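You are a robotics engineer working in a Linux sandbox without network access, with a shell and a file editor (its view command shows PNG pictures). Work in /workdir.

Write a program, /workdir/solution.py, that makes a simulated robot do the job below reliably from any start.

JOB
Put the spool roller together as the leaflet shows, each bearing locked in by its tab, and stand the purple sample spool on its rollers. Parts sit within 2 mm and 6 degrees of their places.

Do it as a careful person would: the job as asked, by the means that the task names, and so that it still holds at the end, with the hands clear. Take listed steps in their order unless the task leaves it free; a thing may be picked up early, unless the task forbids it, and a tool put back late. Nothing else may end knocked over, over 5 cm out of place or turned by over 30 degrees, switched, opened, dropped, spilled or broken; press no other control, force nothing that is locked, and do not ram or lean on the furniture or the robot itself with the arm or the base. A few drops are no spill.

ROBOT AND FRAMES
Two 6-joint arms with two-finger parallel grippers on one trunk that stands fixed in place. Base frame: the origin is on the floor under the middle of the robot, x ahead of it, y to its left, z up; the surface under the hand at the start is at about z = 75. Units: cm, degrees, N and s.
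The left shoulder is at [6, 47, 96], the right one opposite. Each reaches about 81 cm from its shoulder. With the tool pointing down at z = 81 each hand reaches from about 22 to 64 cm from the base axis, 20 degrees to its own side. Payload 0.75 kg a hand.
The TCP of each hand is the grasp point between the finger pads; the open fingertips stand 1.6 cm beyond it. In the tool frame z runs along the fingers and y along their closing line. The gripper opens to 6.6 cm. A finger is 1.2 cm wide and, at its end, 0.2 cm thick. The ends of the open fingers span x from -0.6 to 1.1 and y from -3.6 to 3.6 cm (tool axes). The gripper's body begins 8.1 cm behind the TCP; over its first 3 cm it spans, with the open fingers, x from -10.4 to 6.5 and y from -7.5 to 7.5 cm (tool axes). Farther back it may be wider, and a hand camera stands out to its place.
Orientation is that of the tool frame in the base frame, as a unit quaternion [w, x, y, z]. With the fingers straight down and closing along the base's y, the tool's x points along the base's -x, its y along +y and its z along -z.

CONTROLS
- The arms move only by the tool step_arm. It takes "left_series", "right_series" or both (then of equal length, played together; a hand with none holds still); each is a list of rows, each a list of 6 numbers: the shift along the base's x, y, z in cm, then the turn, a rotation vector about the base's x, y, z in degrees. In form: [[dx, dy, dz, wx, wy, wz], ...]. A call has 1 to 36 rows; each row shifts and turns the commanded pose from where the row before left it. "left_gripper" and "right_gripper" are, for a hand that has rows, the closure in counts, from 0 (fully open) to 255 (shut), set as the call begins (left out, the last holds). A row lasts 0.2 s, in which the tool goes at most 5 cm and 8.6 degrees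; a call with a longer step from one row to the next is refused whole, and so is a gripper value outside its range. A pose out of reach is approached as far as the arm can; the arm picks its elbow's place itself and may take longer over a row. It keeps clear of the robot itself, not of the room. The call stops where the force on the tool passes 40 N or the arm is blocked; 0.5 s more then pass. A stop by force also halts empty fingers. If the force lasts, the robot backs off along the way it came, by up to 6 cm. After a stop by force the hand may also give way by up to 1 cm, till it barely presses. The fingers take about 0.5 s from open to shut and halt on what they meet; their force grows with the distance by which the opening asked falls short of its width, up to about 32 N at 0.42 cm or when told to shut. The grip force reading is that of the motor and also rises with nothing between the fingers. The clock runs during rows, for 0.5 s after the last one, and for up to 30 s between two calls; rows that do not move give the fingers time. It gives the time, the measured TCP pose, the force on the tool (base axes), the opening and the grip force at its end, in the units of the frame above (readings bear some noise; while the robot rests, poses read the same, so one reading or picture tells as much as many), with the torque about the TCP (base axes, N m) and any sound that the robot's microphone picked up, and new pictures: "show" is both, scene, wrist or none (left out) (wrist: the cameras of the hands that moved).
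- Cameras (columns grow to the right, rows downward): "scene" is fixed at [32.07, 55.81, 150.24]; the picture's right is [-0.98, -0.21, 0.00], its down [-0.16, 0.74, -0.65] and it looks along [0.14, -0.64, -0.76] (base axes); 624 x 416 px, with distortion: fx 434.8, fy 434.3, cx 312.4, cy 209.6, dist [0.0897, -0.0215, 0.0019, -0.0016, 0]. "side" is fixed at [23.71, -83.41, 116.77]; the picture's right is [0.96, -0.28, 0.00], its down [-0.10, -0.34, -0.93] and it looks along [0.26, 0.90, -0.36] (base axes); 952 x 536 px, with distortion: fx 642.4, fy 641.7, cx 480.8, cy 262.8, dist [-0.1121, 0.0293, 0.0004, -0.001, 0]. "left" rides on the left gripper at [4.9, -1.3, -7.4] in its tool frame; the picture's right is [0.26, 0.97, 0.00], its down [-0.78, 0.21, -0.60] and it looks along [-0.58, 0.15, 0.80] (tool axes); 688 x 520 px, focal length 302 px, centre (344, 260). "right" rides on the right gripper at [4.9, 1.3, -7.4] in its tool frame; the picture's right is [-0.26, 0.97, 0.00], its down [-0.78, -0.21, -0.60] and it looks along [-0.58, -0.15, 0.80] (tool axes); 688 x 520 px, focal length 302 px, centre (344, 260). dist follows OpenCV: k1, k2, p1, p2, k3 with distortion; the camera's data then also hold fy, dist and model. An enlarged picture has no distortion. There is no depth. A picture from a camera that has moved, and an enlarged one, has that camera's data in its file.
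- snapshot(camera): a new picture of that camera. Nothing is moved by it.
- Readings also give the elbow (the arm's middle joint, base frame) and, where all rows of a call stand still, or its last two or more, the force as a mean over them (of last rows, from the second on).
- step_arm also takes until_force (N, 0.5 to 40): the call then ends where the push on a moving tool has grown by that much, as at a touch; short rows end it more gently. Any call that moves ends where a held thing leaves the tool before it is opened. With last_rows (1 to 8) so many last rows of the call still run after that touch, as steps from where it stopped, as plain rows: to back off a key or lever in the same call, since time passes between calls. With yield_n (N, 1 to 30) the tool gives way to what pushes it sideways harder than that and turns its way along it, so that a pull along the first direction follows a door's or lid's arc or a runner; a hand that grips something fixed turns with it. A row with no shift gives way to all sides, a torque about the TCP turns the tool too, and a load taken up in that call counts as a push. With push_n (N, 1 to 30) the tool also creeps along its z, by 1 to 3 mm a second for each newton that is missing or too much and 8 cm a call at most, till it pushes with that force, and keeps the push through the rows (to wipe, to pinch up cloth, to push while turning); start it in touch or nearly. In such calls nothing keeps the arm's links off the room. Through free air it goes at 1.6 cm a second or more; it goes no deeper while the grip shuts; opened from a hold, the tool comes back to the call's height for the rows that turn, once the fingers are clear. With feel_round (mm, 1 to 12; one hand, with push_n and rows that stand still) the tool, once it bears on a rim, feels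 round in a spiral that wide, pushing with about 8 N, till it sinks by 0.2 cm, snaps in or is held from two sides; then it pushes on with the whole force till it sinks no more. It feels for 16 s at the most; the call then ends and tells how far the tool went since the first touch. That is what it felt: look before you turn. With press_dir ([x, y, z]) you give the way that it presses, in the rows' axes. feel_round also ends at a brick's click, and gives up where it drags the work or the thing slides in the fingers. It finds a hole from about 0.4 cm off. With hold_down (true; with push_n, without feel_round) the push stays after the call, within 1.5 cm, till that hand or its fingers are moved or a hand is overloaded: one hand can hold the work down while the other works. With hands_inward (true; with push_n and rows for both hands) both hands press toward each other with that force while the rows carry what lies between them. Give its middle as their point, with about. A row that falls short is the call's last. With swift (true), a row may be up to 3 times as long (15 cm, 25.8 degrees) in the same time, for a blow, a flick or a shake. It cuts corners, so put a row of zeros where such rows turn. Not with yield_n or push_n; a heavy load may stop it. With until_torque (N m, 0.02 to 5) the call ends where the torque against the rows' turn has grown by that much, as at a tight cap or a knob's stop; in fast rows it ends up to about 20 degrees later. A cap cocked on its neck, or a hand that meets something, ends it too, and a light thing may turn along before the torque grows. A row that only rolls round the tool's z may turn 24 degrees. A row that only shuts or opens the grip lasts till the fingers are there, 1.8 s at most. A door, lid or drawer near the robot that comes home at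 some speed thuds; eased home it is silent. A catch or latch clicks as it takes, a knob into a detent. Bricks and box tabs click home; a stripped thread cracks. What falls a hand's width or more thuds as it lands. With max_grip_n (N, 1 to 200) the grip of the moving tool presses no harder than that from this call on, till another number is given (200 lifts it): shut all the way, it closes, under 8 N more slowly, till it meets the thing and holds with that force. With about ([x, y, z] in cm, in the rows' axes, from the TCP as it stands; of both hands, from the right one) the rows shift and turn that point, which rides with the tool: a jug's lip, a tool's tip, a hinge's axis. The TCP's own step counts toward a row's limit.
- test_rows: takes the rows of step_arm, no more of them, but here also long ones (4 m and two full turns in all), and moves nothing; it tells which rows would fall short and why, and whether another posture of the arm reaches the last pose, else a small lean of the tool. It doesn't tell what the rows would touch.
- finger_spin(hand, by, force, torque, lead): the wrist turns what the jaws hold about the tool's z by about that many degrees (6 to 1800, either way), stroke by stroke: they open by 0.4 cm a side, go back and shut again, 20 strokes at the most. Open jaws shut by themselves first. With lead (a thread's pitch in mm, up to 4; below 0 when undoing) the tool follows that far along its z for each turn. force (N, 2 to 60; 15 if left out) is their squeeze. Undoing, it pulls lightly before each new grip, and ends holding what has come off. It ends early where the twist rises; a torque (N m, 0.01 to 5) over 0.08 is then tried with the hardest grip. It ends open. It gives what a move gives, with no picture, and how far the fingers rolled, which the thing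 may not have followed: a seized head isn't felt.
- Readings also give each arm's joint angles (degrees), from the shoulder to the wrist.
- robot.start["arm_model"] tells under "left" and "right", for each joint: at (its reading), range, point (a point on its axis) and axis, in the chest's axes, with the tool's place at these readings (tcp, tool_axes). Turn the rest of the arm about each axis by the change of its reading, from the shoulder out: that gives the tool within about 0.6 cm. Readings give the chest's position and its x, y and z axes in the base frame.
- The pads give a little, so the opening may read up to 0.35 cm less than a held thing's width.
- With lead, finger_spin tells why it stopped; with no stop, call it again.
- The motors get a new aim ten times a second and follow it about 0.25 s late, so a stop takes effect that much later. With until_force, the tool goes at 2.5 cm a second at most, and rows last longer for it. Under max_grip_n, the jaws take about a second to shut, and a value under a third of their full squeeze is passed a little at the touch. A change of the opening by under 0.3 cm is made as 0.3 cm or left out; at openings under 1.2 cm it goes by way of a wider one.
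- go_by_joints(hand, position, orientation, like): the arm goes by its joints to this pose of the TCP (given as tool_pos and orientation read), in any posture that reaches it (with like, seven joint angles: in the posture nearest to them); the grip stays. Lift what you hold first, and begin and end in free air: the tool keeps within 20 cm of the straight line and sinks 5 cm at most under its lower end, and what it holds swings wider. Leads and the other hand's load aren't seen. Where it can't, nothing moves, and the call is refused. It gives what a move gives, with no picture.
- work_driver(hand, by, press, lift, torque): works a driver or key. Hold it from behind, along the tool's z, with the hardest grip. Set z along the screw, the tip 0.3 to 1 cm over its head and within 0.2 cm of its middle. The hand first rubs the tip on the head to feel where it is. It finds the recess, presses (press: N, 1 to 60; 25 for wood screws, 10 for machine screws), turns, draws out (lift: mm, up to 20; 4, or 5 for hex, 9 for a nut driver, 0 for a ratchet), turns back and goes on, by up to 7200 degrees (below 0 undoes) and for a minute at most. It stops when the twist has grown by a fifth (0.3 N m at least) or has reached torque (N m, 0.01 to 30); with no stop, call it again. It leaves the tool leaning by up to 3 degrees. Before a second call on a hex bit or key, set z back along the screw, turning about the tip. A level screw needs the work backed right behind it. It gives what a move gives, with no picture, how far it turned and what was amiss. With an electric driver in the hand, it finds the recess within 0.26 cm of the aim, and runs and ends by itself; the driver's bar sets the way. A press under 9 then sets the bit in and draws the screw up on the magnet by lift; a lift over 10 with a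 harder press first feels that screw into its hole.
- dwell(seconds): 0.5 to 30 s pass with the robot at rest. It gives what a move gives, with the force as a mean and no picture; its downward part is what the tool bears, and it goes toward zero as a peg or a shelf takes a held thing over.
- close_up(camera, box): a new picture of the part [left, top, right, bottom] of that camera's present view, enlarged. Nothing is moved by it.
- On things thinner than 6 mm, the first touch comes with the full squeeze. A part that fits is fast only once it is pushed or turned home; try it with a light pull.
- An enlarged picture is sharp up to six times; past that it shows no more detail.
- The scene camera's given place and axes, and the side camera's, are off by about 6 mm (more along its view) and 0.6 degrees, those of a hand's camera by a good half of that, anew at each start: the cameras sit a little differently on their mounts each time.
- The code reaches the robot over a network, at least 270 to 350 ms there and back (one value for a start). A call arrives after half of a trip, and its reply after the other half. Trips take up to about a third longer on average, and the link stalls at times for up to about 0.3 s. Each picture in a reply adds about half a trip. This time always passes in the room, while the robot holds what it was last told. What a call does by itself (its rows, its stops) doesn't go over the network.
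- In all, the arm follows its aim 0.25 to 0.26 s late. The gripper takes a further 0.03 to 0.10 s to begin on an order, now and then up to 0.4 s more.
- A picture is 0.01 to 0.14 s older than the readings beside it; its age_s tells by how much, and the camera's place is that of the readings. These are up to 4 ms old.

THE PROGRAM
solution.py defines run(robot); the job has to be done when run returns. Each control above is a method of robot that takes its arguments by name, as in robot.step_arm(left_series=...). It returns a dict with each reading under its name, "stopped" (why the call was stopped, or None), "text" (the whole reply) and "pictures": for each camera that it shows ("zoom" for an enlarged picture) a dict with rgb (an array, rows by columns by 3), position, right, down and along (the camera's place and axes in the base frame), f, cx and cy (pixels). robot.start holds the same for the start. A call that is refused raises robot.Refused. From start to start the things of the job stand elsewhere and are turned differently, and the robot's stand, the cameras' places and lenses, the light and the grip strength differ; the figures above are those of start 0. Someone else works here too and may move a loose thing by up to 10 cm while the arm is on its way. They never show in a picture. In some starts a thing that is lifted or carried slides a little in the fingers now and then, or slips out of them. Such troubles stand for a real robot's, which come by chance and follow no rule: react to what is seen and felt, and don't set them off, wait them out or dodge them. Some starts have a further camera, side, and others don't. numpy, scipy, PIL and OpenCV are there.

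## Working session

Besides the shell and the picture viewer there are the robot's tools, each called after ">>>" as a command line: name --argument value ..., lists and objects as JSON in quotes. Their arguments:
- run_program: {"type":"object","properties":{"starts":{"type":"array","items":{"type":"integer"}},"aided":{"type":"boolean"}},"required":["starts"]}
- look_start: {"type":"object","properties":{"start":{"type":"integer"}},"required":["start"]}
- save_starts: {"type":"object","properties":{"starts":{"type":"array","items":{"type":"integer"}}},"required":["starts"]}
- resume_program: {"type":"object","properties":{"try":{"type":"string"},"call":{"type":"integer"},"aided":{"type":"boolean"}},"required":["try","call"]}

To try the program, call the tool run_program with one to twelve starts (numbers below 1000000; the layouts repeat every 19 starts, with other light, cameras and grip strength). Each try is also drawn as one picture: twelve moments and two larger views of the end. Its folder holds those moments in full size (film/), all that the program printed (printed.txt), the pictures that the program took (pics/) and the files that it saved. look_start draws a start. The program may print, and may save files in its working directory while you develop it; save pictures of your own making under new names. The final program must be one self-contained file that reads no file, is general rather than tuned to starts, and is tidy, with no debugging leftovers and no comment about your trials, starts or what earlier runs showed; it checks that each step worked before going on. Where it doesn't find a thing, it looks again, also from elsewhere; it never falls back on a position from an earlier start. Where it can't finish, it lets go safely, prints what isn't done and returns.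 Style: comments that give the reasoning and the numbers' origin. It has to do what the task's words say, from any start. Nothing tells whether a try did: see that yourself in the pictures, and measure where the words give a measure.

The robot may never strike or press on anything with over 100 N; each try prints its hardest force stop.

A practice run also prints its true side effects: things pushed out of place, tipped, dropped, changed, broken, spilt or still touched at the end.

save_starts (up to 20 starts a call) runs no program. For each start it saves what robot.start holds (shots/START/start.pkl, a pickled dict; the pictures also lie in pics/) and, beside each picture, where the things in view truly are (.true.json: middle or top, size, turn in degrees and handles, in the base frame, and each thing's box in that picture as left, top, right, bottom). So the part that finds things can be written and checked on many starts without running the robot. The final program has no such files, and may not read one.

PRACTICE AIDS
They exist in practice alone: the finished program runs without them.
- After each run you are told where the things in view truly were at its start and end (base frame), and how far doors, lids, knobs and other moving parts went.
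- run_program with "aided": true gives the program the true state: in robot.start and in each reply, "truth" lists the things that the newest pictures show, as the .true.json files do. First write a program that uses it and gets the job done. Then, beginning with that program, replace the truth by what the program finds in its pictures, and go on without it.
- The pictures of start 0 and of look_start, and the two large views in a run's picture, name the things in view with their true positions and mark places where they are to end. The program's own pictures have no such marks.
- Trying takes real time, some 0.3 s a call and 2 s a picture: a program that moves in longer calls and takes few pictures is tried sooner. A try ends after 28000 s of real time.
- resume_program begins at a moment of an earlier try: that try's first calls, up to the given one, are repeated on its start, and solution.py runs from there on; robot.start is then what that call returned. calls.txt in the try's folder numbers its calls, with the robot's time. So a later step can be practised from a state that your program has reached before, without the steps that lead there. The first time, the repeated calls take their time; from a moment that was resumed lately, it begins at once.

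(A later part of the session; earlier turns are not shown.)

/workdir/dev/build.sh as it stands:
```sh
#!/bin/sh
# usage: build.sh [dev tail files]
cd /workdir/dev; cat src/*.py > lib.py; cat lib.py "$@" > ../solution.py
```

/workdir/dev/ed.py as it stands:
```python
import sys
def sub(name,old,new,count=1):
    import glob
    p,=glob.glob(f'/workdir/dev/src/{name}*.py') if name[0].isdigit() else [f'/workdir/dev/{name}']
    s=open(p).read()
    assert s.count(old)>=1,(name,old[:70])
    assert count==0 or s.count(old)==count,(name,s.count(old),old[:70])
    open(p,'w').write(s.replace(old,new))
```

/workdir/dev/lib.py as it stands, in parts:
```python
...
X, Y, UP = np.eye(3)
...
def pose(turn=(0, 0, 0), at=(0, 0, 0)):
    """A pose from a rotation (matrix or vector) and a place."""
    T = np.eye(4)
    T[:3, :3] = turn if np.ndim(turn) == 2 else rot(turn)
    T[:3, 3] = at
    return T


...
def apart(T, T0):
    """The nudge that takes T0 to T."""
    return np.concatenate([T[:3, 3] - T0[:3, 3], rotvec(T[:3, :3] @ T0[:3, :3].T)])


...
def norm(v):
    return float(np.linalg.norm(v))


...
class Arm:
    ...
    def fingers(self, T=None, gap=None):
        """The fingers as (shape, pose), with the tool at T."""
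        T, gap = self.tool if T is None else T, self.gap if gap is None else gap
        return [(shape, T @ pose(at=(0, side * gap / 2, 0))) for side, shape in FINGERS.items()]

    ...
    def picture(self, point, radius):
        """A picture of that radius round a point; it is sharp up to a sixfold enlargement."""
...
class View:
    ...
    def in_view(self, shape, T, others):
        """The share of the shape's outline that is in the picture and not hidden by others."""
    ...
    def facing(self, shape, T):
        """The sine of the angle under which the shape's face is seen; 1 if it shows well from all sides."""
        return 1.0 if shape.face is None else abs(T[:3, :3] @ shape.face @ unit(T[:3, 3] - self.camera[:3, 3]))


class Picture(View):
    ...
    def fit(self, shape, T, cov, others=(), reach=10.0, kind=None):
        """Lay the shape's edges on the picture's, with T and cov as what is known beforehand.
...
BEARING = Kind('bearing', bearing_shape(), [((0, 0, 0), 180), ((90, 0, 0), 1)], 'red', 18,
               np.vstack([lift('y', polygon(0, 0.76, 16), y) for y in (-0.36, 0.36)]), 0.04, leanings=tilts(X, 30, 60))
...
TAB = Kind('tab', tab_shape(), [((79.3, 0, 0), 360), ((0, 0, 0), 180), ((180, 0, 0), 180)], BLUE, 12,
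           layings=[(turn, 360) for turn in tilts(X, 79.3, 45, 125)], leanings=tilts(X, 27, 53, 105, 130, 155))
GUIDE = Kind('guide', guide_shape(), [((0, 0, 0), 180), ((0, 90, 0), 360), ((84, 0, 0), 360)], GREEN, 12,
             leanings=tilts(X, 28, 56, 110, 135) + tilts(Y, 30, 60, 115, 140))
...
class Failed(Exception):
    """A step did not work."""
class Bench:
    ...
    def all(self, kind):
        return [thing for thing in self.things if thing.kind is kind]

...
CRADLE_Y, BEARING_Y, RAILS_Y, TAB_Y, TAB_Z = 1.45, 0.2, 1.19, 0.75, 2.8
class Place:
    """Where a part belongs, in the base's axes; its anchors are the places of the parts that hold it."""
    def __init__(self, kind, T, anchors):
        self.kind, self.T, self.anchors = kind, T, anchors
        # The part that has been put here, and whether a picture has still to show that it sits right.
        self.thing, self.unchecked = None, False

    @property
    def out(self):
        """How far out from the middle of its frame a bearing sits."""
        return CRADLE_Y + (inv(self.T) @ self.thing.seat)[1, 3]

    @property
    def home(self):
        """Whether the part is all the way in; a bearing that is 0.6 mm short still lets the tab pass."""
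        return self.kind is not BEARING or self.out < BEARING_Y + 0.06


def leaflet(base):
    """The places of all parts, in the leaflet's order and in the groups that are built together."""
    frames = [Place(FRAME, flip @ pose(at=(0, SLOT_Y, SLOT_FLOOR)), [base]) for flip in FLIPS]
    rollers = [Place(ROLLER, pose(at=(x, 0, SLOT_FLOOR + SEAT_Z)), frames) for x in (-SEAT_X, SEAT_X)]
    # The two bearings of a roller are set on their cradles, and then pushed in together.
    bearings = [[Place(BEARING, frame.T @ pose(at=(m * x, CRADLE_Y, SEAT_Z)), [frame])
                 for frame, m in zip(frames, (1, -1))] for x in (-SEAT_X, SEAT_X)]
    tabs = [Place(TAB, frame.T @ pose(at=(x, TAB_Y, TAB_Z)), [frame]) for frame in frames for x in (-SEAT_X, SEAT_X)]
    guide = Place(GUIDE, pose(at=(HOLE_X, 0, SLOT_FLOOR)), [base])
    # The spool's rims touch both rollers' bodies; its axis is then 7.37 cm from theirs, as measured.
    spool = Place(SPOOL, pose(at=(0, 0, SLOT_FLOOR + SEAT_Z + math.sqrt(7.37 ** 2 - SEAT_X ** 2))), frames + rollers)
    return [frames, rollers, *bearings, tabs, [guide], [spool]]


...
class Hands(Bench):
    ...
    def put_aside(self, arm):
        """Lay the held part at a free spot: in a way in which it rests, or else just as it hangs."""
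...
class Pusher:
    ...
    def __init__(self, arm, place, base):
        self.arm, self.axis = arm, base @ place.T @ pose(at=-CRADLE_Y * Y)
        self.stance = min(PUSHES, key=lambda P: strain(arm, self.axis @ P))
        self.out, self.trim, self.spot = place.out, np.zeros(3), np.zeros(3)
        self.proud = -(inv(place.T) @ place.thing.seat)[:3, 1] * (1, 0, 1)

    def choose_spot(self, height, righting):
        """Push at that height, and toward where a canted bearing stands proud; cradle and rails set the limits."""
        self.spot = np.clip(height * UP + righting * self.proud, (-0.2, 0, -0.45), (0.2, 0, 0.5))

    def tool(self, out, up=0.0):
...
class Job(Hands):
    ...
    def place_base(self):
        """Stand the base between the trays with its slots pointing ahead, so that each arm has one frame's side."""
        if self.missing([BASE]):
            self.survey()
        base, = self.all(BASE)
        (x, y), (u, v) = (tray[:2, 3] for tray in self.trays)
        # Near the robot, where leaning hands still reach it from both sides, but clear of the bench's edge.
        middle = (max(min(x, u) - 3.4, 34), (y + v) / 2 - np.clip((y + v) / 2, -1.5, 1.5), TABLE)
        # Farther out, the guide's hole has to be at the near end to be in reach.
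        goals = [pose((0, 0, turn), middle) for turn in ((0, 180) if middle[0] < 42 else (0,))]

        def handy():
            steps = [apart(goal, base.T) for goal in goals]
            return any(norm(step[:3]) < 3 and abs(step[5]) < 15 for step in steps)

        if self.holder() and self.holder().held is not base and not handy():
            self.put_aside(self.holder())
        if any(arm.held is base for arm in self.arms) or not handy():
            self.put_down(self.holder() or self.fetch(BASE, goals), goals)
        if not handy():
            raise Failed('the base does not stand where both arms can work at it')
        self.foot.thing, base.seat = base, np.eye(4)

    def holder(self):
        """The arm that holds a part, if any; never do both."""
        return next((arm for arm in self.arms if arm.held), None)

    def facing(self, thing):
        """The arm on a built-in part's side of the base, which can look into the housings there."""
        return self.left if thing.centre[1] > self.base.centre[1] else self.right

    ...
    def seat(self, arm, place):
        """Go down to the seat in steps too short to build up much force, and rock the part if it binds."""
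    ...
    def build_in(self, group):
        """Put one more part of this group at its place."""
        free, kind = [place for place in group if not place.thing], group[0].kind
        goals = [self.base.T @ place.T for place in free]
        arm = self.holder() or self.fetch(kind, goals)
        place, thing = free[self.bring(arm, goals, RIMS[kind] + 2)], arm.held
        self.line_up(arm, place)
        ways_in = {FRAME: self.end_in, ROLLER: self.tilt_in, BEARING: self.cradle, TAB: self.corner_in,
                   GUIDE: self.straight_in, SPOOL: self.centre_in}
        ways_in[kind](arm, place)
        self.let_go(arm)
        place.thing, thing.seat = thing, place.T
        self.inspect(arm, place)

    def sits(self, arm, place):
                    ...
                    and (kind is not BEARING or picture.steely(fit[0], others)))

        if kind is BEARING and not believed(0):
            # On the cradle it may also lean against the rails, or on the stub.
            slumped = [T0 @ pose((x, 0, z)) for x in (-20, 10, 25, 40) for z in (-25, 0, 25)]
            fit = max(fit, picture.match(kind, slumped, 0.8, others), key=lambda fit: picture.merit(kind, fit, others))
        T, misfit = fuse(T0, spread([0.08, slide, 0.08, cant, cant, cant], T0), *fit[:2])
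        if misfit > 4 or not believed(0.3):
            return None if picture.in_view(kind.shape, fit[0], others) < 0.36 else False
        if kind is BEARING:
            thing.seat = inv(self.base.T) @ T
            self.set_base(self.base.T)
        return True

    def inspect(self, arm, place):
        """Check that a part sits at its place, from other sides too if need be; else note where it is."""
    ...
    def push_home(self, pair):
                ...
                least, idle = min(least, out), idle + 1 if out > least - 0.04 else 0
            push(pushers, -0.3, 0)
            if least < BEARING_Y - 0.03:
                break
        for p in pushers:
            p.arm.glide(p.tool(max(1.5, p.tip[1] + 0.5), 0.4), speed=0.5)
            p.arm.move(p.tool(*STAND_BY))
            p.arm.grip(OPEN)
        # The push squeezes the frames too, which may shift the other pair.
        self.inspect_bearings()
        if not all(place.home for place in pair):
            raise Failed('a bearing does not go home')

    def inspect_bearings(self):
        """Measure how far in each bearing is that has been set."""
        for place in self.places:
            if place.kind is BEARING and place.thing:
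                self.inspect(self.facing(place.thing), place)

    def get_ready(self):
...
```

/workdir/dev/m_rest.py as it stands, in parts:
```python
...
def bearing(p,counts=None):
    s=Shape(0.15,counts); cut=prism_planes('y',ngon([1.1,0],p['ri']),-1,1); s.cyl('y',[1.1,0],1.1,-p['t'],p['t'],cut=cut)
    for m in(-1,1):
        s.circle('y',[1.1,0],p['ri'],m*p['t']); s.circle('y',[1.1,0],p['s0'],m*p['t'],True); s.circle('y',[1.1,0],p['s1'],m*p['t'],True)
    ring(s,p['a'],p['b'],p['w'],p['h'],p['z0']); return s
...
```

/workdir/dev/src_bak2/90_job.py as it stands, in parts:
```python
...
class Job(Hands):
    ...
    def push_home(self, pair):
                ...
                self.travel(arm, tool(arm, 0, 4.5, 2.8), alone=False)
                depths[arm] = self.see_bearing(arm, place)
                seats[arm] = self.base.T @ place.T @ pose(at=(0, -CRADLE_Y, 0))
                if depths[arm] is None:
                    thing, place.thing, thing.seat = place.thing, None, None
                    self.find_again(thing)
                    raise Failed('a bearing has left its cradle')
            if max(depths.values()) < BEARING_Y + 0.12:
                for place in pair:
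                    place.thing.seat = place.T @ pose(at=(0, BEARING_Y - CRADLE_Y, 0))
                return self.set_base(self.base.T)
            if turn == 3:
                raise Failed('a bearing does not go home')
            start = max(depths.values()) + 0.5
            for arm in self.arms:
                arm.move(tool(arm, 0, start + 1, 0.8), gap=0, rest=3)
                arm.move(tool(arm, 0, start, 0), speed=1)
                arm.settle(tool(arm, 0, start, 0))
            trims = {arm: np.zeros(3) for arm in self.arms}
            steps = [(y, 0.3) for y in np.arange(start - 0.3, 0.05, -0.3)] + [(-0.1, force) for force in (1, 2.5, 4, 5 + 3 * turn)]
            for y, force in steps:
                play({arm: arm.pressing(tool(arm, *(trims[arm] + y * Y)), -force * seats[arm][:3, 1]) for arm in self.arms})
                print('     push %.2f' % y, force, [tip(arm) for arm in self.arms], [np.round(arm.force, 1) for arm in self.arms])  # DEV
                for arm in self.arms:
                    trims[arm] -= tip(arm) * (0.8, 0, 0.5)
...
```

View /tmp/m.png

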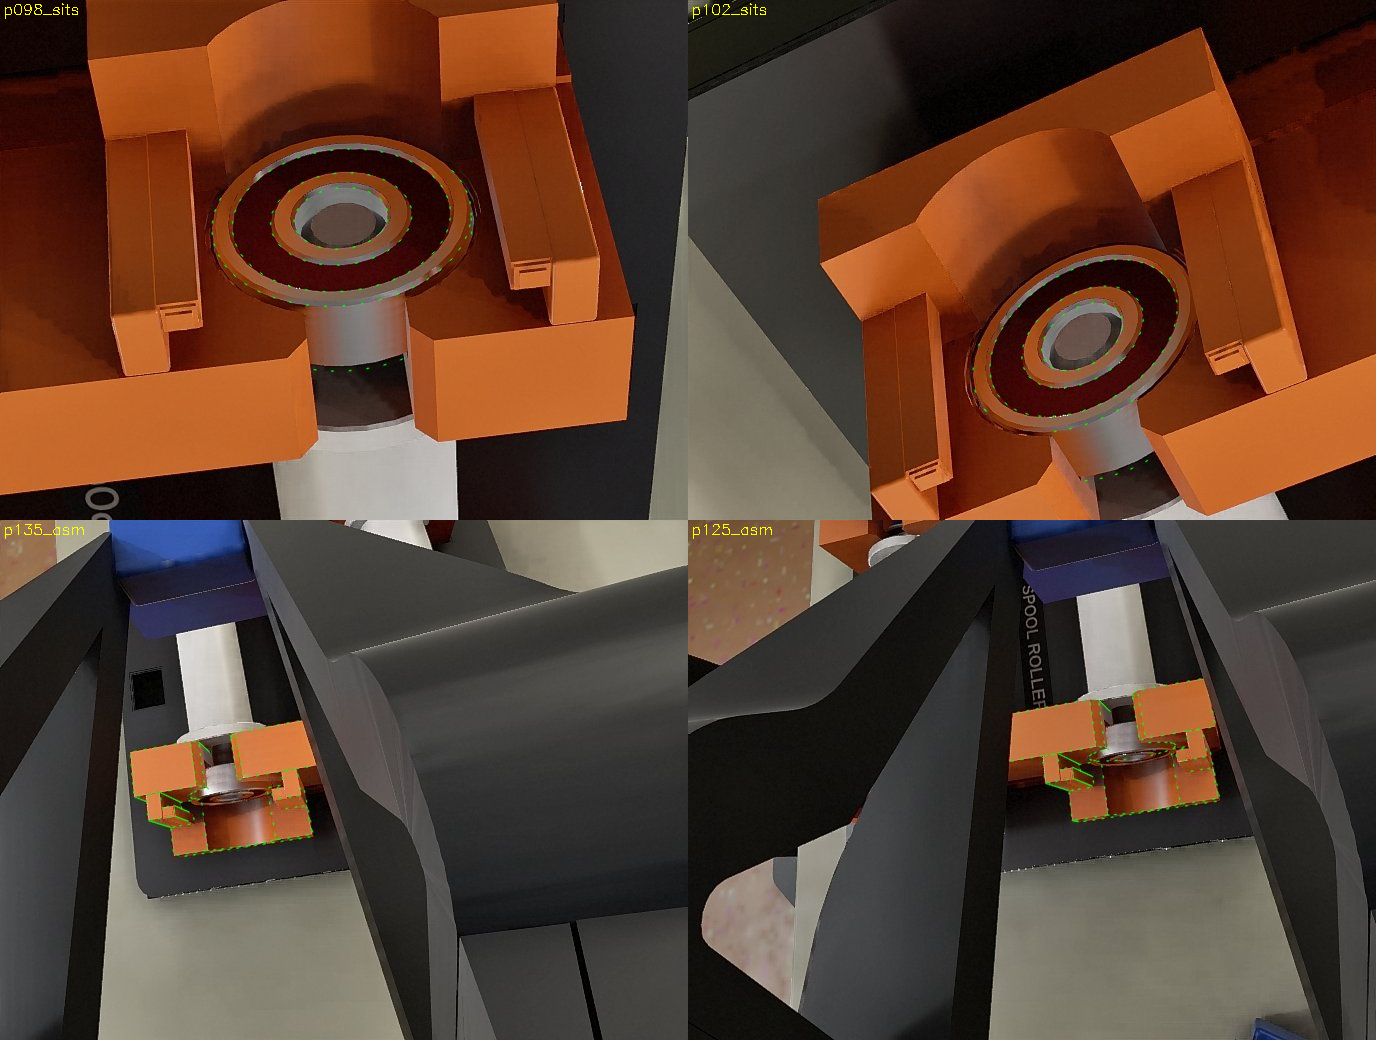

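```bash
cd /workdir/dev; cat src/30_arm.py
```

```text
# --------------------------------------------------------------------------------------------- Arms
# Joints are in the order waist, shoulder, elbow, forearm roll, wrist pitch, wrist roll.

# From the robot's arm model: the links' lengths, and the upper arm's slant at zero.
UPPER_ARM, FOREARM, HAND, ELBOW_BEND = 30.594, 30.0, 20.0, 11.31
# The joints' working ranges: those of the arm model or less, so that there is room to correct.
JOINTS_FROM, JOINTS_TO = np.array([-60, -60, 0, -110, 18, -168]), np.array([130, 67, 160, 110, 121, 168])
# The tool pointing straight down.
DOWN = np.diag([-1.0, 1.0, -1.0])
# The widest gap, and the middle of the pads, which lies off the TCP (see FINGER).
OPEN, PAD_X = 6.6, 0.35
PAD = np.array([PAD_X, 0, 1.2])
# The hand cameras' pictures, in pixels.
VIEW, FOCAL = np.array([688, 520]), 302.3
# The servos' gains of this type of arm in N m/rad, turned into N cm a degree.
STIFFNESS = np.array([43, 265, 227, 78, 37, 10.4]) * 100 * RAD
# Measured as the gap between aims and readings: how far an aim must lead before friction lets the
# joint follow, and how far each joint sags when the upper arm, the forearm, the tool's z or its x is level.
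DEAD_BAND = np.array([0.2, 0.72, 0.43, 0.1, 0.1, 0.3])
WEIGHT = np.array([[0, 0, 0, 0], [1.0, 0.46, 0.09, 0], [0, 0.62, 0, 0],
                   [0, 0, 0.63, 0], [0, 0, 0.52, 0], [0, 0, 0, -0.23]])
MOST_ROWS = 36


class Stopped(Exception):
    """A move ended early."""


def play(orders, gap=None):
    """Send joint aims, a row each, to one arm or to both: orders is {arm: aims}."""
    rows = {arm: arm.rows(aims) for arm, aims in orders.items()}
    grips = {} if gap is None else {arm.name + '_gripper': round(255 * (1 - min(gap, OPEN) / OPEN)) for arm in orders}
    first = next(iter(orders))
    for i in range(0, len(rows[first]), MOST_ROWS):
        reply = first.robot.step_arm(**{arm.name + '_series': rows[arm][i:i + MOST_ROWS] for arm in orders}, **grips)
        for arm, aims in orders.items():
            arm.read(reply)
            arm.aim = aims[:i + MOST_ROWS][-1]
        if reply['stopped']:
            for arm in orders:
                arm.take_aim()
            raise Stopped(reply['stopped'])
        # Friction alone shows as up to 15 N, and no step here needs more than 10 N besides.
        if max(norm(arm.force) for arm in orders) > 28:
            raise Stopped('the hand presses on something')


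class Arm:
    """One arm, moved in true poses: its readings are corrected by what its camera has seen.

    q are the joint angles as read, aim those that the robot steers for. The force reading drowns
    in friction, so a touch is told by where the hand gets to, and a force is made by aiming beyond.
    """

    def __init__(self, robot, name):
        self.robot, self.name = robot, name
        self.side = 1 if name == 'left' else -1
        self.shoulder = np.array([6.0, 47.0 * self.side, 96.0])
        self.signs = np.array([-self.side, 1, 1, -self.side, 1, -self.side])
        self.read(robot.start)
        # way tells on which side of its dead band each aim lies; sag is what WEIGHT leaves unexplained.
        self.aim, self.way = self.q.copy(), np.zeros(6)
        self.sag, self.empty_sag = np.zeros(6), np.zeros(6)
        self.held, self.hold, self.grasp = None, None, None
        self.drawn_mount, self.skew = inv(self.read_pose) @ camera_pose(robot.start['pictures'][name]), np.zeros(3)
        self.set_errors(np.zeros(18))

    def set_errors(self, errors):
        """Offsets of the six joints, of the arm's foot (a nudge) and of the camera on its mount (a nudge)."""
        self.errors = errors
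        self.foot = nudge(pose(at=self.shoulder), errors[6:12]) @ pose(at=-self.shoulder)
        self.mount = nudge(self.drawn_mount, errors[12:])

    def links(self, q):
        """The tool's pose by the drawing, with each joint's axis and a point on it."""
        a = q * self.signs
        turned = rot((0, 0, a[0]))
        forearm = turned @ rot((0, a[1] + a[2], 0))
        rolled = forearm @ rot((0, 0, a[3]))
        R = rolled @ rot((0, a[4], 0)) @ rot((0, 0, a[5]))
        elbow = self.shoulder + UPPER_ARM * (turned @ rot((0, a[1] + ELBOW_BEND, 0)))[:, 2]
        wrist = elbow + FOREARM * forearm[:, 2]
        axes = np.array([UP, turned[:, 1], turned[:, 1], forearm[:, 2], rolled[:, 1], R[:, 2]])
        points = np.array([self.shoulder, self.shoulder, elbow, wrist, wrist, wrist])
        return pose(R, wrist + HAND * R[:, 2]), axes * self.signs[:, None], points

    def solve(self, T, least_bend=0.0):
        """The joint angles (elbow up) of a pose by the drawing; the arm stretches out if it is too far."""
        x, y, z = T[:3, 3] - HAND * T[:3, 2] - self.shoulder
        cos = (x * x + y * y + z * z - UPPER_ARM ** 2 - FOREARM ** 2) / (2 * UPPER_ARM * FOREARM)
        bend = max(least_bend * RAD, math.acos(min(1.0, max(-1.0, cos))))
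        heading = math.atan2(y, x)
        rise = math.atan2(math.hypot(x, y), z) - math.atan2(FOREARM * math.sin(bend),
                                                            UPPER_ARM + FOREARM * math.cos(bend))
        M = (rot((0, 0, heading / RAD)) @ rot((0, (rise + bend) / RAD, 0))).T @ T[:3, :3]
        q = np.array([heading, rise, bend, math.atan2(M[1, 2], M[0, 2]),
                      math.acos(min(1.0, max(-1.0, M[2, 2]))), math.atan2(M[2, 1], -M[2, 0])])
        return q / RAD * self.signs + [0, -ELBOW_BEND, ELBOW_BEND, 0, 0, 0]

    def tool_at(self, q):
        """The tool's true pose at these readings."""
        return self.foot @ self.links(q + self.errors[:6])[0]

    def joints_for(self, T):
        """The readings at a true pose. The robot follows no aim with a straighter elbow than 18 degrees."""
        return self.solve(inv(self.foot) @ T, 18) - self.errors[:6]

    def room(self, T):
        """By how many degrees the joints keep inside their working ranges at this pose."""
        q = self.joints_for(T)
        stretch = norm(T[:3, 3] - HAND * T[:3, 2] - carry(self.foot, self.shoulder))
        # At those 18 degrees the wrist is 59.8 cm out, and a centimetre less is worth 6 degrees or more.
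        return min(np.min(q - JOINTS_FROM), np.min(JOINTS_TO - q), 6 * (59.8 - stretch))

    @property
    def tool(self):
        return self.tool_at(self.q)

    def read(self, reply):
        w, *v = reply[self.name + '_orientation']
        turn = unit(np.array(v)) * 2 * math.atan2(norm(v), w) / RAD
        self.read_pose = pose(turn, reply[self.name + '_tool_pos'])
        # The pose is given more finely than the joint angles are.
        self.q = self.solve(self.read_pose)
        self.gap = reply[self.name + '_finger_gap']
        self.force = np.array(reply[self.name + '_contact_force'])
        self.reply = reply

    def rows(self, aims):
        """The rows of step_arm that lead from the present aim through these."""
        poses = [self.links(q)[0] for q in [self.aim, *aims]]
        return [apart(b, a).tolist() for a, b in zip(poses, poses[1:])]

    def take_aim(self):
        """Give the arm its own pose as its aim, so that the aim is known again."""
        self.aim, self.way = self.q.copy(), np.zeros(6)
        with contextlib.suppress(self.robot.Refused):
            self.read(self.robot.go_by_joints(hand=self.name, position=list(self.reply[self.name + '_tool_pos']),
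                                              orientation=list(self.reply[self.name + '_orientation'])))

    def droop(self, q):
        """How far the aims must lead the joints to carry the arm's weight."""
        T, axes, points = self.links(q)
        levers = np.array([unit(points[2] - points[1]), unit(points[3] - points[2]), T[:3, 2], T[:3, 0]])
        return self.sag + (axes * (WEIGHT @ np.cross(levers, UP))).sum(1)

    def take_up_slack(self, way, aim):
        """The aim, moved across each joint's dead band to the side that the joint is to go."""
        before, self.way = self.way, np.clip(way, -1, 1)
        return aim + DEAD_BAND * (self.way - before)

    def pressing(self, T, force, rows=3):
        """Aims that lead to T and beyond it by as much as makes the soft joints push with that force."""
        q = self.joints_for(T)
        _, axes, points = self.links(q)
        bend = np.cross(axes, carry(T, PAD) - points) @ force / STIFFNESS
        start = self.take_up_slack((q - self.q) / 0.1 + bend / DEAD_BAND, self.aim)
        goal = q + self.droop(q) + bend + DEAD_BAND * self.way
        return [start + (goal - start) * i / rows for i in range(rows + 1)]

    def press(self, force):
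        """Push with that force from where the hand is."""
        play({self: self.pressing(self.tool, force)})

    def follow(self, path, speed=2.5, rest=2, learn=0.25, gap=None):
        """Move through joint angles at most speed cm a row, rest some rows, and learn that share of the sag."""
        aims, before, last = [], self.q, self.aim
        for q in path:
            ready = self.take_up_slack((q - before) / 0.1, last)
            if not aims and speed <= 1.5:
                # Else the joints would set off one by one, and the hand stray by up to 4 mm.
                aims, last = [ready], ready
            goal = q + self.droop(q) + DEAD_BAND * self.way
            step = apart(self.links(goal)[0], self.links(last)[0])
            # A row may turn by 8.6 degrees; 6.5 leave room for the bow of a way by the joints.
            n = math.ceil(max(norm(step[:3]) / speed, np.abs(goal - last).max() / (2.4 * speed),
                              norm(step[3:]) / 6.5, 1e-6))
            aims += [last + (goal - last) * (i + 1) / n for i in range(n)]
            start, before, last = before, q, goal
        play({self: aims + [last] * rest}, gap)
        slack = self.aim - self.q - self.droop(self.q)
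        # Friction and load together keep no joint more than 2 degrees from its aim.
        if learn and np.abs(slack).max() > 4:
            self.take_aim()
            raise Stopped(f'the {self.name} arm is held back')
        moved = np.abs(self.q - start) > 0.12
        expected = np.where(moved, DEAD_BAND * np.sign(self.q - start), np.clip(slack, -DEAD_BAND, DEAD_BAND))
        self.sag += (slack - expected) * learn

    def line(self, T, start=None):
        """Joint angles along the straight way to T, at most 2 cm and 5 degrees apart."""
        start = self.tool if start is None else start
        step = apart(T, start)
        n = math.ceil(max(norm(step[:3]) / 2.0, norm(step[3:]) / 5, 1e-6))
        return [self.joints_for(nudge(start, step * (i + 1) / n)) for i in range(n)]

    def move(self, T, **options):
        """Go straight to T through free air."""
        self.follow(self.line(T), **options)

    def glide(self, *poses, speed=0.25):
        """Move slowly through these poses, on a way where the tool may touch something."""
        path = [q for a, b in zip((self.tool, *poses), poses) for q in self.line(b, a)]
        self.follow(path, speed, rest=1, learn=0)

    def settle(self, T, point=PAD):
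        """Correct until a point of the tool is where it would be at T; the joints scatter by 1 mm."""
        for _ in range(3):
            if norm((carry(self.tool, point) - carry(T, point)) * [1, 1, 0.6]) < 0.1:
                break
            self.follow([self.joints_for(T)], rest=1)

    def grip(self, gap):
        """Set the fingers; four rows at rest cover their delay and their half second of travel."""
        play({self: [self.aim] * 4}, gap)

    def take_up(self, thing, grasp, hold):
        """Note that the hand has a thing, at the pose hold in the tool's axes."""
        self.held, self.grasp, self.hold, self.empty_sag = thing, grasp, hold, self.sag.copy()

    def unload(self):
        """Forget the sag that came from the held thing's weight; the small parts cause none to speak of."""
        if self.held.kind in (BASE, SPOOL):
            self.sag = self.empty_sag.copy()

    def put_off(self):
        """Note that the hand bears its thing no more."""
        self.unload()
        self.held.T, self.held = self.tool @ self.hold, None

    def fingers(self, T=None, gap=None):
        """The fingers as (shape, pose), with the tool at T."""
        T, gap = self.tool if T is None else T, self.gap if gap is None else gap
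        return [(shape, T @ pose(at=(0, side * gap / 2, 0))) for side, shape in FINGERS.items()]

    def bulk(self, T):
        """The gripper's body and the forearm as (shape, pose), with the tool at T."""
        _, axes, points = self.links(self.joints_for(T) + self.errors[:6])
        along = unit(points[3] - points[2])
        forearm = self.foot @ pose(np.array([np.cross(axes[2], along), axes[2], along]).T, points[2])
        return [(PALM, T), (FOREARM_BODY, forearm)]

    def load(self, T):
        return [(self.held.shape, T @ self.hold)] if self.held else []

    def body(self, T, gap):
        return self.fingers(T, gap) + self.bulk(T) + self.load(T)

    def sight(self, point, turn, tilt):
        """A way up from point: tilt off the vertical, and turned inward from the way to the shoulder."""
        x, y, _ = self.shoulder - point
        return rot((0, 0, math.atan2(y, x) / RAD + self.side * turn)) @ rot((0, tilt, 0)) @ UP

    def find_skew(self):
        """The camera's given place is off the readings by a shift of up to 1.5 mm that does not turn with the hand.

        So with the hand rolled to one side and then to the other, it can be told from the camera's mount.
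        """
        middle, mounts = self.q.copy(), []
        for roll in (-90, 90):
            self.follow([middle + (0, 0, 0, 0, 0, roll)], 4, rest=4)
            camera = camera_pose(self.robot.snapshot(camera=self.name)['pictures'][self.name])
            mounts.append(inv(self.read_pose) @ camera)
        self.drawn_mount = nudge(mounts[0], apart(mounts[1], mounts[0]) / 2)
        self.skew = apart(self.read_pose @ self.drawn_mount, camera)[:3]
        self.set_errors(self.errors)

    def picture(self, point, radius):
        """A picture of that radius round a point; it is sharp up to a sixfold enlargement."""
        x, y, z = carry(inv(self.tool @ self.mount), point)
        z = max(z, 1.0)
        half = VIEW / 2 * np.clip(radius * FOCAL / z / (VIEW[1] / 2), 1 / 6, 1)
        middle = np.clip(VIEW / 2 + np.array([x, y]) * FOCAL / z, half, VIEW - half)
        reply = self.robot.close_up(camera=self.name, box=[round(v) for v in (*(middle - half), *(middle + half))])
        raw, = reply['pictures'].values()
        # Between calls the arm creeps by 0.1 mm a second; the camera's given place tells how far.
        self.q = self.solve(shifted(camera_pose(raw), self.skew) @ inv(self.drawn_mount))
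        return Picture(raw, self.tool @ self.mount, self.fingers() + self.load(self.tool))
```

```bash
cd /workdir/dev; cat src/50_kinds.py; cat ld.py full.py quiet.py; ls -t *.py | head -12; cat x.py
```

```text
# --------------------------------------------------------------------------- Parts and their grasps

class Kind:
    """A kind of part: its shape, its colour and the ways in which it can rest on a floor.

    Each of rests is a turn from upright, and the heading after which it looks the same. detail is
    the pixels a centimetre that a search needs to tell its edges apart. least_colour is how much
    of a patch of its size has its colour at the least. layings are the ways in which it may be
    let go on a floor, where those are not its rests; leanings are turns in which it may lean on something.
    """

    def __init__(self, name, shape, rests, colour, detail, spots=None, least_colour=0.3, layings=None, leanings=()):
        self.name, self.shape, self.colour, self.detail = name, shape, colour, detail
        self.least_colour, self.height = least_colour, shape.high[2] - shape.low[2]
        # The colour shows at spots on the surface or, if the part is all of that colour, throughout.
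        grid = np.random.default_rng(0).uniform(shape.low, shape.high, (1000, 3))
        self.inside = grid[shape.distance(grid) < -0.05][:60]
        self.painted = spots is not None
        self.spots = spots if self.painted else self.inside
        self.rests, self.layings, self.leanings = ([(self.on_floor(turn), period) for turn, period in ways]
                                                   for ways in (rests, layings or rests, [(t, 360) for t in leanings]))

    def on_floor(self, turn):
        """The part so turned, with its middle over the origin and its lowest point level with it."""
        return pose(turn, -np.r_[(rot(turn) @ self.shape.centre)[:2], carry(pose(turn), self.shape.skin)[:, 2].min()])

    def settled(self, T, floor):
        """The pose nearest to T in which the part rests on that floor."""
        up = T[:3, :3] @ min((rest[2, :3] for rest, _ in self.rests), key=lambda up: angle(up, T[2, :3]))
        T = about(carry(T, self.shape.centre), unit(np.cross(up, UP)) * angle(up, UP)) @ T
        return shifted(T, UP * (floor - carry(T, self.shape.points)[:, 2].min()))

    def overlaps(self, T, bodies):
        """Whether the part at T would share much of its room with one of the bodies."""
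        return any(np.mean(shape.distance(carry(inv(U) @ T, self.inside)) < 0) > 0.3 for shape, U in bodies)


def stood_at(place, rests, step):
    """A part's poses at a place on a floor, in each of these rests and at every step of heading."""
    return [pose((0, 0, yaw), place) @ rest for rest, period in rests for yaw in np.arange(0, period, step)]


def tilts(axis, *angles):
    return [axis * turn for turn in angles]


# A fit catches an edge from 3 mm off, so the leanings of a large part lie closer than those of a small one.
FRAME = Kind('frame', frame_shape(), [((0, 0, 0), 360), ((90, 0, 0), 360), ((-90, 0, 0), 360)], ORANGE, 7,
             leanings=tilts(X, -72, -54, -36, -18, 18, 36, 54, 72) + tilts(Y, -30, -15, 15, 30))
ROLLER = Kind('roller', roller_shape(), [((0, 0, 0), 180)], 'white', 9, leanings=tilts(X, *range(12, 80, 12)))
# Only the narrow seals of a bearing are red, and only the filament of the spool is purple; when
# the spool lies flat, its flange leaves just a strip of that in view.
BEARING = Kind('bearing', bearing_shape(), [((0, 0, 0), 180), ((90, 0, 0), 1)], 'red', 18,
               np.vstack([lift('y', polygon(0, 0.76, 16), y) for y in (-0.36, 0.36)]), 0.04, leanings=tilts(X, 30, 60))
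SPOOL = Kind('spool', spool_shape(), [((0, 0, 0), 180), ((90, 0, 0), 1)], PURPLE, 5,
             np.vstack([lift('y', polygon(0, 5.75, 24), y) for y in (-1.4, 0, 1.4)]), 0.08,
             leanings=tilts(X, *range(10, 90, 10)))
# A tab lies on its head and the end of its blade, the guide on its ring and its foot; hence the odd angles.
# A tab is not stood on its blade or its head; let go halfway from there, it falls onto its side.
TAB = Kind('tab', tab_shape(), [((79.3, 0, 0), 360), ((0, 0, 0), 180), ((180, 0, 0), 180)], BLUE, 12,
           layings=[(turn, 360) for turn in tilts(X, 79.3, 45, 125)], leanings=tilts(X, 27, 53, 105, 130, 155))
GUIDE = Kind('guide', guide_shape(), [((0, 0, 0), 180), ((0, 90, 0), 360), ((84, 0, 0), 360)], GREEN, 12,
             leanings=tilts(X, 28, 56, 110, 135) + tilts(Y, 30, 60, 115, 140))
BASE = Kind('base', base_shape(), [((0, 0, 0), 360)], 'black', 6)
# The leaflet's list, with what is easiest to recognise first: known parts explain what hides the rest.
PARTS = {FRAME: 2, SPOOL: 1, BASE: 1, TAB: 4, GUIDE: 1, ROLLER: 2, BEARING: 4}

# What is fixed on the two trays, as obstacles: (shape, x, y), from the holder of the tray's frame and with
# y toward its middle. Both have rails for a roller and holders for two bearings and two tabs, in mirror
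# image; the left one has the guide's holder besides, the right one the spool's rails.
FRAME_HOLDER = holder_shape(5.25, 0.6, 0.3, 0.8)
TRAY, TRAY_Y = tray_shape(), 13.02
ON_BOTH = [(FRAME_HOLDER, 0, 0), (TRAY, 0, TRAY_Y), (rails_shape(0.85, 1.25, 3.5, 0.25), 6.2, 9.02),
           *[(holder_shape(0.8, 0.37, 0.3, 0.35), x, 6.02) for x in (0, -5)],
           *[(holder_shape(1.53, 0.18, 0.3, 0.8), x, 10.82) for x in (0, -5.5)]]
FIXTURES = [[(shape, pose(at=(x * side, y, 0))) for shape, x, y in ON_BOTH + [own]]
            for side, own in ((1, (holder_shape(0.57, 0.68, 0.28, 0.67), 0, 21.02)),
                              (-1, (rails_shape(2.35, 2.85, 3.0, 0.5), 0, 21.82)))]


def grasp_pose(point, closing, ahead, depth):
    """The tool's pose with the middle of its pads on point and its tips depth beyond that."""
    R = np.array([np.cross(closing, ahead), closing, ahead]).T
    return pose(R, point - R @ (PAD_X, 0, 1.6 - depth))


# The tool's pose in the part's axes, the part's width there, the fingers' gap on the way in, a cost, and
# the turns of the part under which it serves too. Costs only rank choices; 1 is about as bad as
# leaning the hand by 30 degrees.
Grasp = collections.namedtuple('Grasp', 'pose width gap cost turns', defaults=[[np.eye(4)]])
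# The turns that leave a part as it is: end for end, and for a round one about its axis as well.
FLIPS = [np.eye(4), pose((0, 0, 180))]
SPINS = [pose((0, spin, 0)) @ flip for spin in range(-180, 180, 12) for flip in FLIPS]


def fan(point, closing, width, depth, leans, cost=0.0, slacks=(0.9, 0.5), ahead=-UP, flipped=0.0):
    """Grasps on one pair of faces that lean about the closing line, the camera on either side.

    The fingers open wider than the part by one of slacks; a narrow one is for tight places.
    """
    return [Grasp(grasp_pose(np.array(point), m * closing, rot(closing * lean) @ ahead, depth), width, width + slack,
                  cost + 1.5 * i + flipped * (m < 0))
            for lean in leans for m in (1, -1) for i, slack in enumerate(slacks)]


def under(turns, *fans):
    """The grasps of these fans, to be taken under any of the turns."""
    return [grasp._replace(turns=turns) for grasps in fans for grasp in grasps]


# Points and widths come from the shapes; depths keep the tips off the floor and off what the part goes into.
GRASPS = {
    # The base is twice as wide as the fingers open, so they go into its slots and take the rib between.
    BASE: (fan((0, 0, 1.0), Y, 6.06, 0.3, (0, -15, 15), 0, [0.54])
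           + fan((0, 0, 1.15), Y, 6.06, 0.25, (-30, 30, -42, 42), 0, [0.54])),
    # By the plate between the rails, or over plate and a rail. One that lies flat is taken with the
    # fingers in its slots, by the middle or by an end; or else from top to foot, for a relay.
    FRAME: (fan((0, 0, 4.4), Y, 1.13, 0.55, [0], 0, [1.2]) + fan((0, 0, 4.75), Y, 1.13, 0.45, (-12, 12), 0.5, [1.2])
            + [g for x in (-1.45, 1.45) for g in fan((x, 0.31, 4.5), Y, 1.76, 0.6, (-35, -20, 20, 35), 1.5, [1.2])]
            + [g for x, width, cost in ((0, 5.17, 4), (-4.3, 1.78, 6), (4.3, 1.78, 6))
               for g in fan((x, 0, 4.7), X, width, 0.35, (-60, -45, -30, 30, 45, 60), cost, [0.4])]
            + [g for x in (-1.5, 0, 1.5) for m in (-1, 1)
               for g in fan((x, -0.2 * m, 2.5), UP, 5.0, 0.3, (-25, 0, 25), 4 + abs(x), ahead=m * Y)]),
    ROLLER: under(SPINS, fan((0, 0, 0), X, 1.8, 0.45, (0, 12, 24, 36))),
    # By the outer half of the rim and from outside, so that the fingers clear the rails; the rest is for relays.
    BEARING: under(SPINS, fan((0, 0.5, 0), X, 2.2, 0.35, (-25, -32), flipped=5),
                   fan((0, 0.4, 0), X, 2.2, 0.25, (-45, -55), 2), fan((0, 0, 0.5), Y, 0.7, 0.3, [0], 1),
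                   fan((0, 0.15, 0), X, 2.2, 0.3, (-90, -75), 3)),
    # By the head's ends or its faces. One that lies in a tight place is also taken by the head's top
    # and ledge, or by the blade; one that stands on its head by the blade's end.
    TAB: under(FLIPS, fan((0, 0, 3.1), X, 2.2, 0.35, (0, 15)), fan((0, 0, 3.25), X, 2.2, 0.25, (30, 40, 50, 60)),
               fan((0, 0, 3.35), X, 2.2, 0.25, (75, 90, 105)), fan((0, 0, 3.35), X, 2.2, 0.25, [116], 1, [0.9]),
               fan((0, 0, 3.0), Y, 1.2, 0.4, (0, 15, 30), 0.3),
               *[fan((0.3 * np.sign(lean), 0.17 + 0.5 * abs(math.sin(lean * RAD)), 3.0),
                     UP, 1.2, 0, [lean], 2, [1.0], -Y) for lean in (-35, -20, 0, 20, 35)],
               fan((0, 0, 1.8), X, 3.0, 0.2, (-15, 15), 3, ahead=-Y),
               fan((0, 0, 1.8), X, 3.0, 0.05, (-30, 30, -45, 45), 3, ahead=-Y),
               fan((0, 0, 0.6), X, 3.0, 0.4, (0, 20, 40), 3, ahead=UP),
               fan((0, 0, 0.6), Y, 0.3, 0.4, (0, 25), 4, [1.2], ahead=UP)),
    # By the ring's faces or its rim; on one that lies, the pads keep higher.
    GUIDE: under(FLIPS, fan((0, 0, 3.75), X, 1.0, 0.6, (0, 15, 30, 45)),
                 fan((0, 0, 3.6), Y, 2.0, 0.35, (0, 15, 30, 45), 1),
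                 fan((0, 0, 3.6), X, 1.0, 0.35, (60, 75, 90, 110), 1),
                 fan((0.25, 0, 3.6), Y, 2.0, 0.25, (32, 45, 60, 75, 90, 110), 2)),
    # Across both flanges near the top, so that it hangs; one that lies flat, from its hub to its rim.
    SPOOL: (under(FLIPS, fan((0, 0, 5.4), Y, 5.0, 0.9, (0, 15, 30, 42), 0, [1.6]))
            + under(SPINS, fan((4.65, 2.3, 0), X, 4.0, 0.8, (-50, -40, 40, 50), 10, [1.4], ahead=-Y))),
}


class Thing:
    """A part at pose T. Once it is built in, seat is its pose on the base. tried are the tool poses that took it."""

    def __init__(self, kind, T):
        self.kind, self.shape, self.T, self.seat = kind, kind.shape, T, None
        self.tried = []

    @property
    def centre(self):
        return carry(self.T, self.shape.centre)


def joined(kind, members):
    """Several (shape, pose) as a kind of their own, to be sought by the colour of kind."""
    group = copy.copy(kind)
    group.shape = Group(members)
    group.spots = np.vstack([np.zeros((0, 3))] + [carry(T, kind.spots) for shape, T in members if shape is kind.shape])
    return group


import sys,json,glob; sys.path.insert(0,'/workdir/dev')
exec(open('/workdir/dev/lib.py').read()); exec(open('/workdir/dev/dbg.py').read())
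_src=open('/workdir/dev/dev.py').read(); exec(_src[:_src.index('def wrap')])
START=pickle.load(open('/workdir/shots/0/start.pkl','rb'))
class R: start=START; n=0; Refused=KeyError
def load(run,cp): return restore(Job,R(),f'/workdir/runs/{run}/cp_{cp}.pkl')
def pic(arm,run,n,gap=None):
    p,=glob.glob(f'/workdir/runs/{run}/pics/{n}_*.json'); raw=json.load(open(p)); raw['rgb']=cv2.imread(p[:-4]+'png')[:,:,::-1].copy()
    arm.q=arm.solve(shifted(camera_pose(raw),arm.skew)@inv(arm.drawn_mount))
    if gap: arm.gap=gap
    return Picture(raw,arm.tool@arm.mount,arm.fingers()+arm.load(arm.tool))
def picno(run,n):
    k=sum(1 for l in open(f'/workdir/runs/{run}/calls.txt') if l.split()[0].isdigit() and int(l.split()[0])<=n and l.split()[-1] in('close_up','snapshot'))
    return sorted((f.split('/')[-1].split('_')[0] for f in glob.glob(f'/workdir/runs/{run}/pics/*.json') if '/000_' not in f),key=int)[k-1]
def run(robot):
    b=Job(Proxy(robot))
    finish(b,b.work)
_log=open('log.txt','a',buffering=1)
_print=print
def print(*a): _print(*a,file=_log)
lib.py
t3.py
chaos.py
dev.py
t2.py
f2.py
t1.py
f1.py
h2.py
h1.py
solution_050.py
mc.py
s=open('src/90_job.py').read()
a=s.index('        def feel(at, way'); b=s.index('        side = min((1, -1), key=lambda side: strain')
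s=s[:a]+s[b:]
a=s.index("        arm.glide(tool(side, -0.75, 0.45, 0.5, 18)"); b=s.index('    def seat(self')
new='''        arm.glide(tool(side, -0.75, 0.45, 0.55, 18), speed=0.35)
        # The frame sways in its slot, by up to 4 mm at the top, before it stops the blade.
        face = 0.3
        for _ in range(5):
            self.lean_on(arm, place, tool(side, -0.75, face - 0.18, 0.55, 18), -0.4 * Y)
            before, face = face, corner()[1]
            if face > before - 0.08:
                break
        if not -0.75 < face < 0.35 or corner()[2] > -0.25:
            raise Failed('the tab does not find the face of the frame')
        # 1 N holds the blade to its post; twice that would push the base along.
        hug = np.array([0.9 * side, -0.4, 0])
        self.lean_on(arm, place, tool(side, -0.15, face, 0.55, 18), hug)
        # The second corner clears its post from a tilt of 10 degrees on, if swung from 1 degree in to 2 out.
        for swing in (0.7, 3, -1.5, 5):
            for x, dip, tilt in ((-0.08, 0.42, 10), (-0.03, 0.42, 5), (-0.03, 0.85, 3.5)):
                self.lean_on(arm, place, tool(side, x, face, dip, tilt, swing), hug)
            if corner()[2] < -0.42:
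                break
        else:
            raise Failed('the tab does not go in')
        self.lean_on(arm, place, tool(side, 0, face + 0.05, 1.1, 0, swing / 2), -UP)
        self.seat(arm, place)
        if corner()[1] > face + 0.5:
            raise Failed('the tab is not between its rails')

'''
open('src/90_job.py','w').write(s[:a]+new+s[b:])
```

```bash
cd /workdir/dev; cat > /tmp/e1.py <<'E'
from ed import sub
sub('80','''        self.thing, self.unchecked = None, False

''','''        self.thing, self.unchecked = None, False
        # A bearing's lock is the place of its tab; that is barred if the tab has stood on the bearing.
        self.lock, self.barred = None, False

    @property
    def locked(self):
        """Whether this is a bearing with its tab in, which hides it from camera and fingers."""
        return bool(self.lock and self.lock.thing)

''')
sub('80','''        """Whether the part is all the way in; a bearing that is 0.6 mm short still lets the tab pass."""
        return self.kind is not BEARING or self.out < BEARING_Y + 0.06
''','''        """Whether the part is all the way in; a bearing that is 0.6 mm short just lets the tab pass."""
        return self.kind is not BEARING or (self.out < BEARING_Y + 0.06 and not self.lock.barred)
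''')
sub('80','''    guide = Place(GUIDE''','''    for bearing in itertools.chain(*bearings):
        bearing.lock = min(tabs, key=lambda tab: norm(apart(tab.T, bearing.T)[:3]))
    guide = Place(GUIDE''')
sub('90','''        self.arm, self.axis = arm, base @ place.T @ pose(at=-CRADLE_Y * Y)
''','''        # Where the tab is in, the hand only backs the frame up, on the blade 3.7 mm before the bearing.
        self.arm, self.backing = arm, place.locked
        self.axis = base @ place.T @ pose(at=(0.37 * self.backing - CRADLE_Y) * Y)
''')
sub('90','''        self.spot = np.clip(height * UP + righting * self.proud, (-0.2, 0, -0.45), (0.2, 0, 0.5))
''','''        if not self.backing:
            self.spot = np.clip(height * UP + righting * self.proud, (-0.2, 0, -0.45), (0.2, 0, 0.5))
''')
sub('90','''            raise Failed('the tab is not between its rails')
        self.seat(arm, place)
''','''            raise Failed('the tab is not between its rails')
        try:
            self.seat(arm, place)
        except Failed:
            place.barred = True
            raise
''')
sub('90','''            self.inspect(arm, place)
            pushers.append''','''            self.inspect(arm, place.lock if place.locked else place)
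            pushers.append''')
sub('90','''        # The push squeezes the frames too, which may shift the other pair.
        self.inspect_bearings()
        if not all(place.home for place in pair):
            raise Failed('a bearing does not go home')

    def inspect_bearings(self):
        """Measure how far in each bearing is that has been set."""
        for place in self.places:
            if place.kind is BEARING and place.thing:
                self.inspect(self.facing(place.thing), place)
''','''        for place in pair:
            place.lock.barred = False
        # The push squeezes the frames too, which may shift the other pair.
        for place in self.places:
            if place.kind is BEARING and place.thing and not place.locked:
                self.inspect(self.facing(place.thing), place)
        if not all(place.home for place in pair):
            raise Failed('a bearing does not go home')
''')
sub('90','''            self.put_aside(self.holder())
            if kind is TAB and failures:
                # A bearing that has crept out would bar the tab's way.
                self.inspect_bearings()
''','''            self.put_aside(self.holder())
''')
sub('90','''            return None if picture.in_view(kind.shape, fit[0], others) < 0.36 else False
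''','''            return None if min(picture.in_view(kind.shape, U, others) for U in (fit[0], thing.T)) < 0.36 else False
''')
E
PYTHONPATH=. python3 /tmp/e1.py; ./build.sh; python3 lint.py; awk 'length>120' lib.py; cat t3.py | head -30; ls olddev.py; grep -l "restore(" *.py | head -30
```

```text
undefined set()
attrs set()
unused ['run'] []
# offline: scan on saved pictures, with leanings, for timing and false positives
from ld import *
b=load('049_start195',722); b.foot.thing=b.all(BASE)[0]
for k in PARTS: print(k.name,len(stood_at((0,0,0),k.rests+k.leanings,12)))
olddev.py
dev.py
e10.py
e11.py
e12.py
e19.py
e21.py
e22.py
e24.py
e25.py
e26.py
e7.py
e8.py
e9.py
ld.py
olddev.py
```

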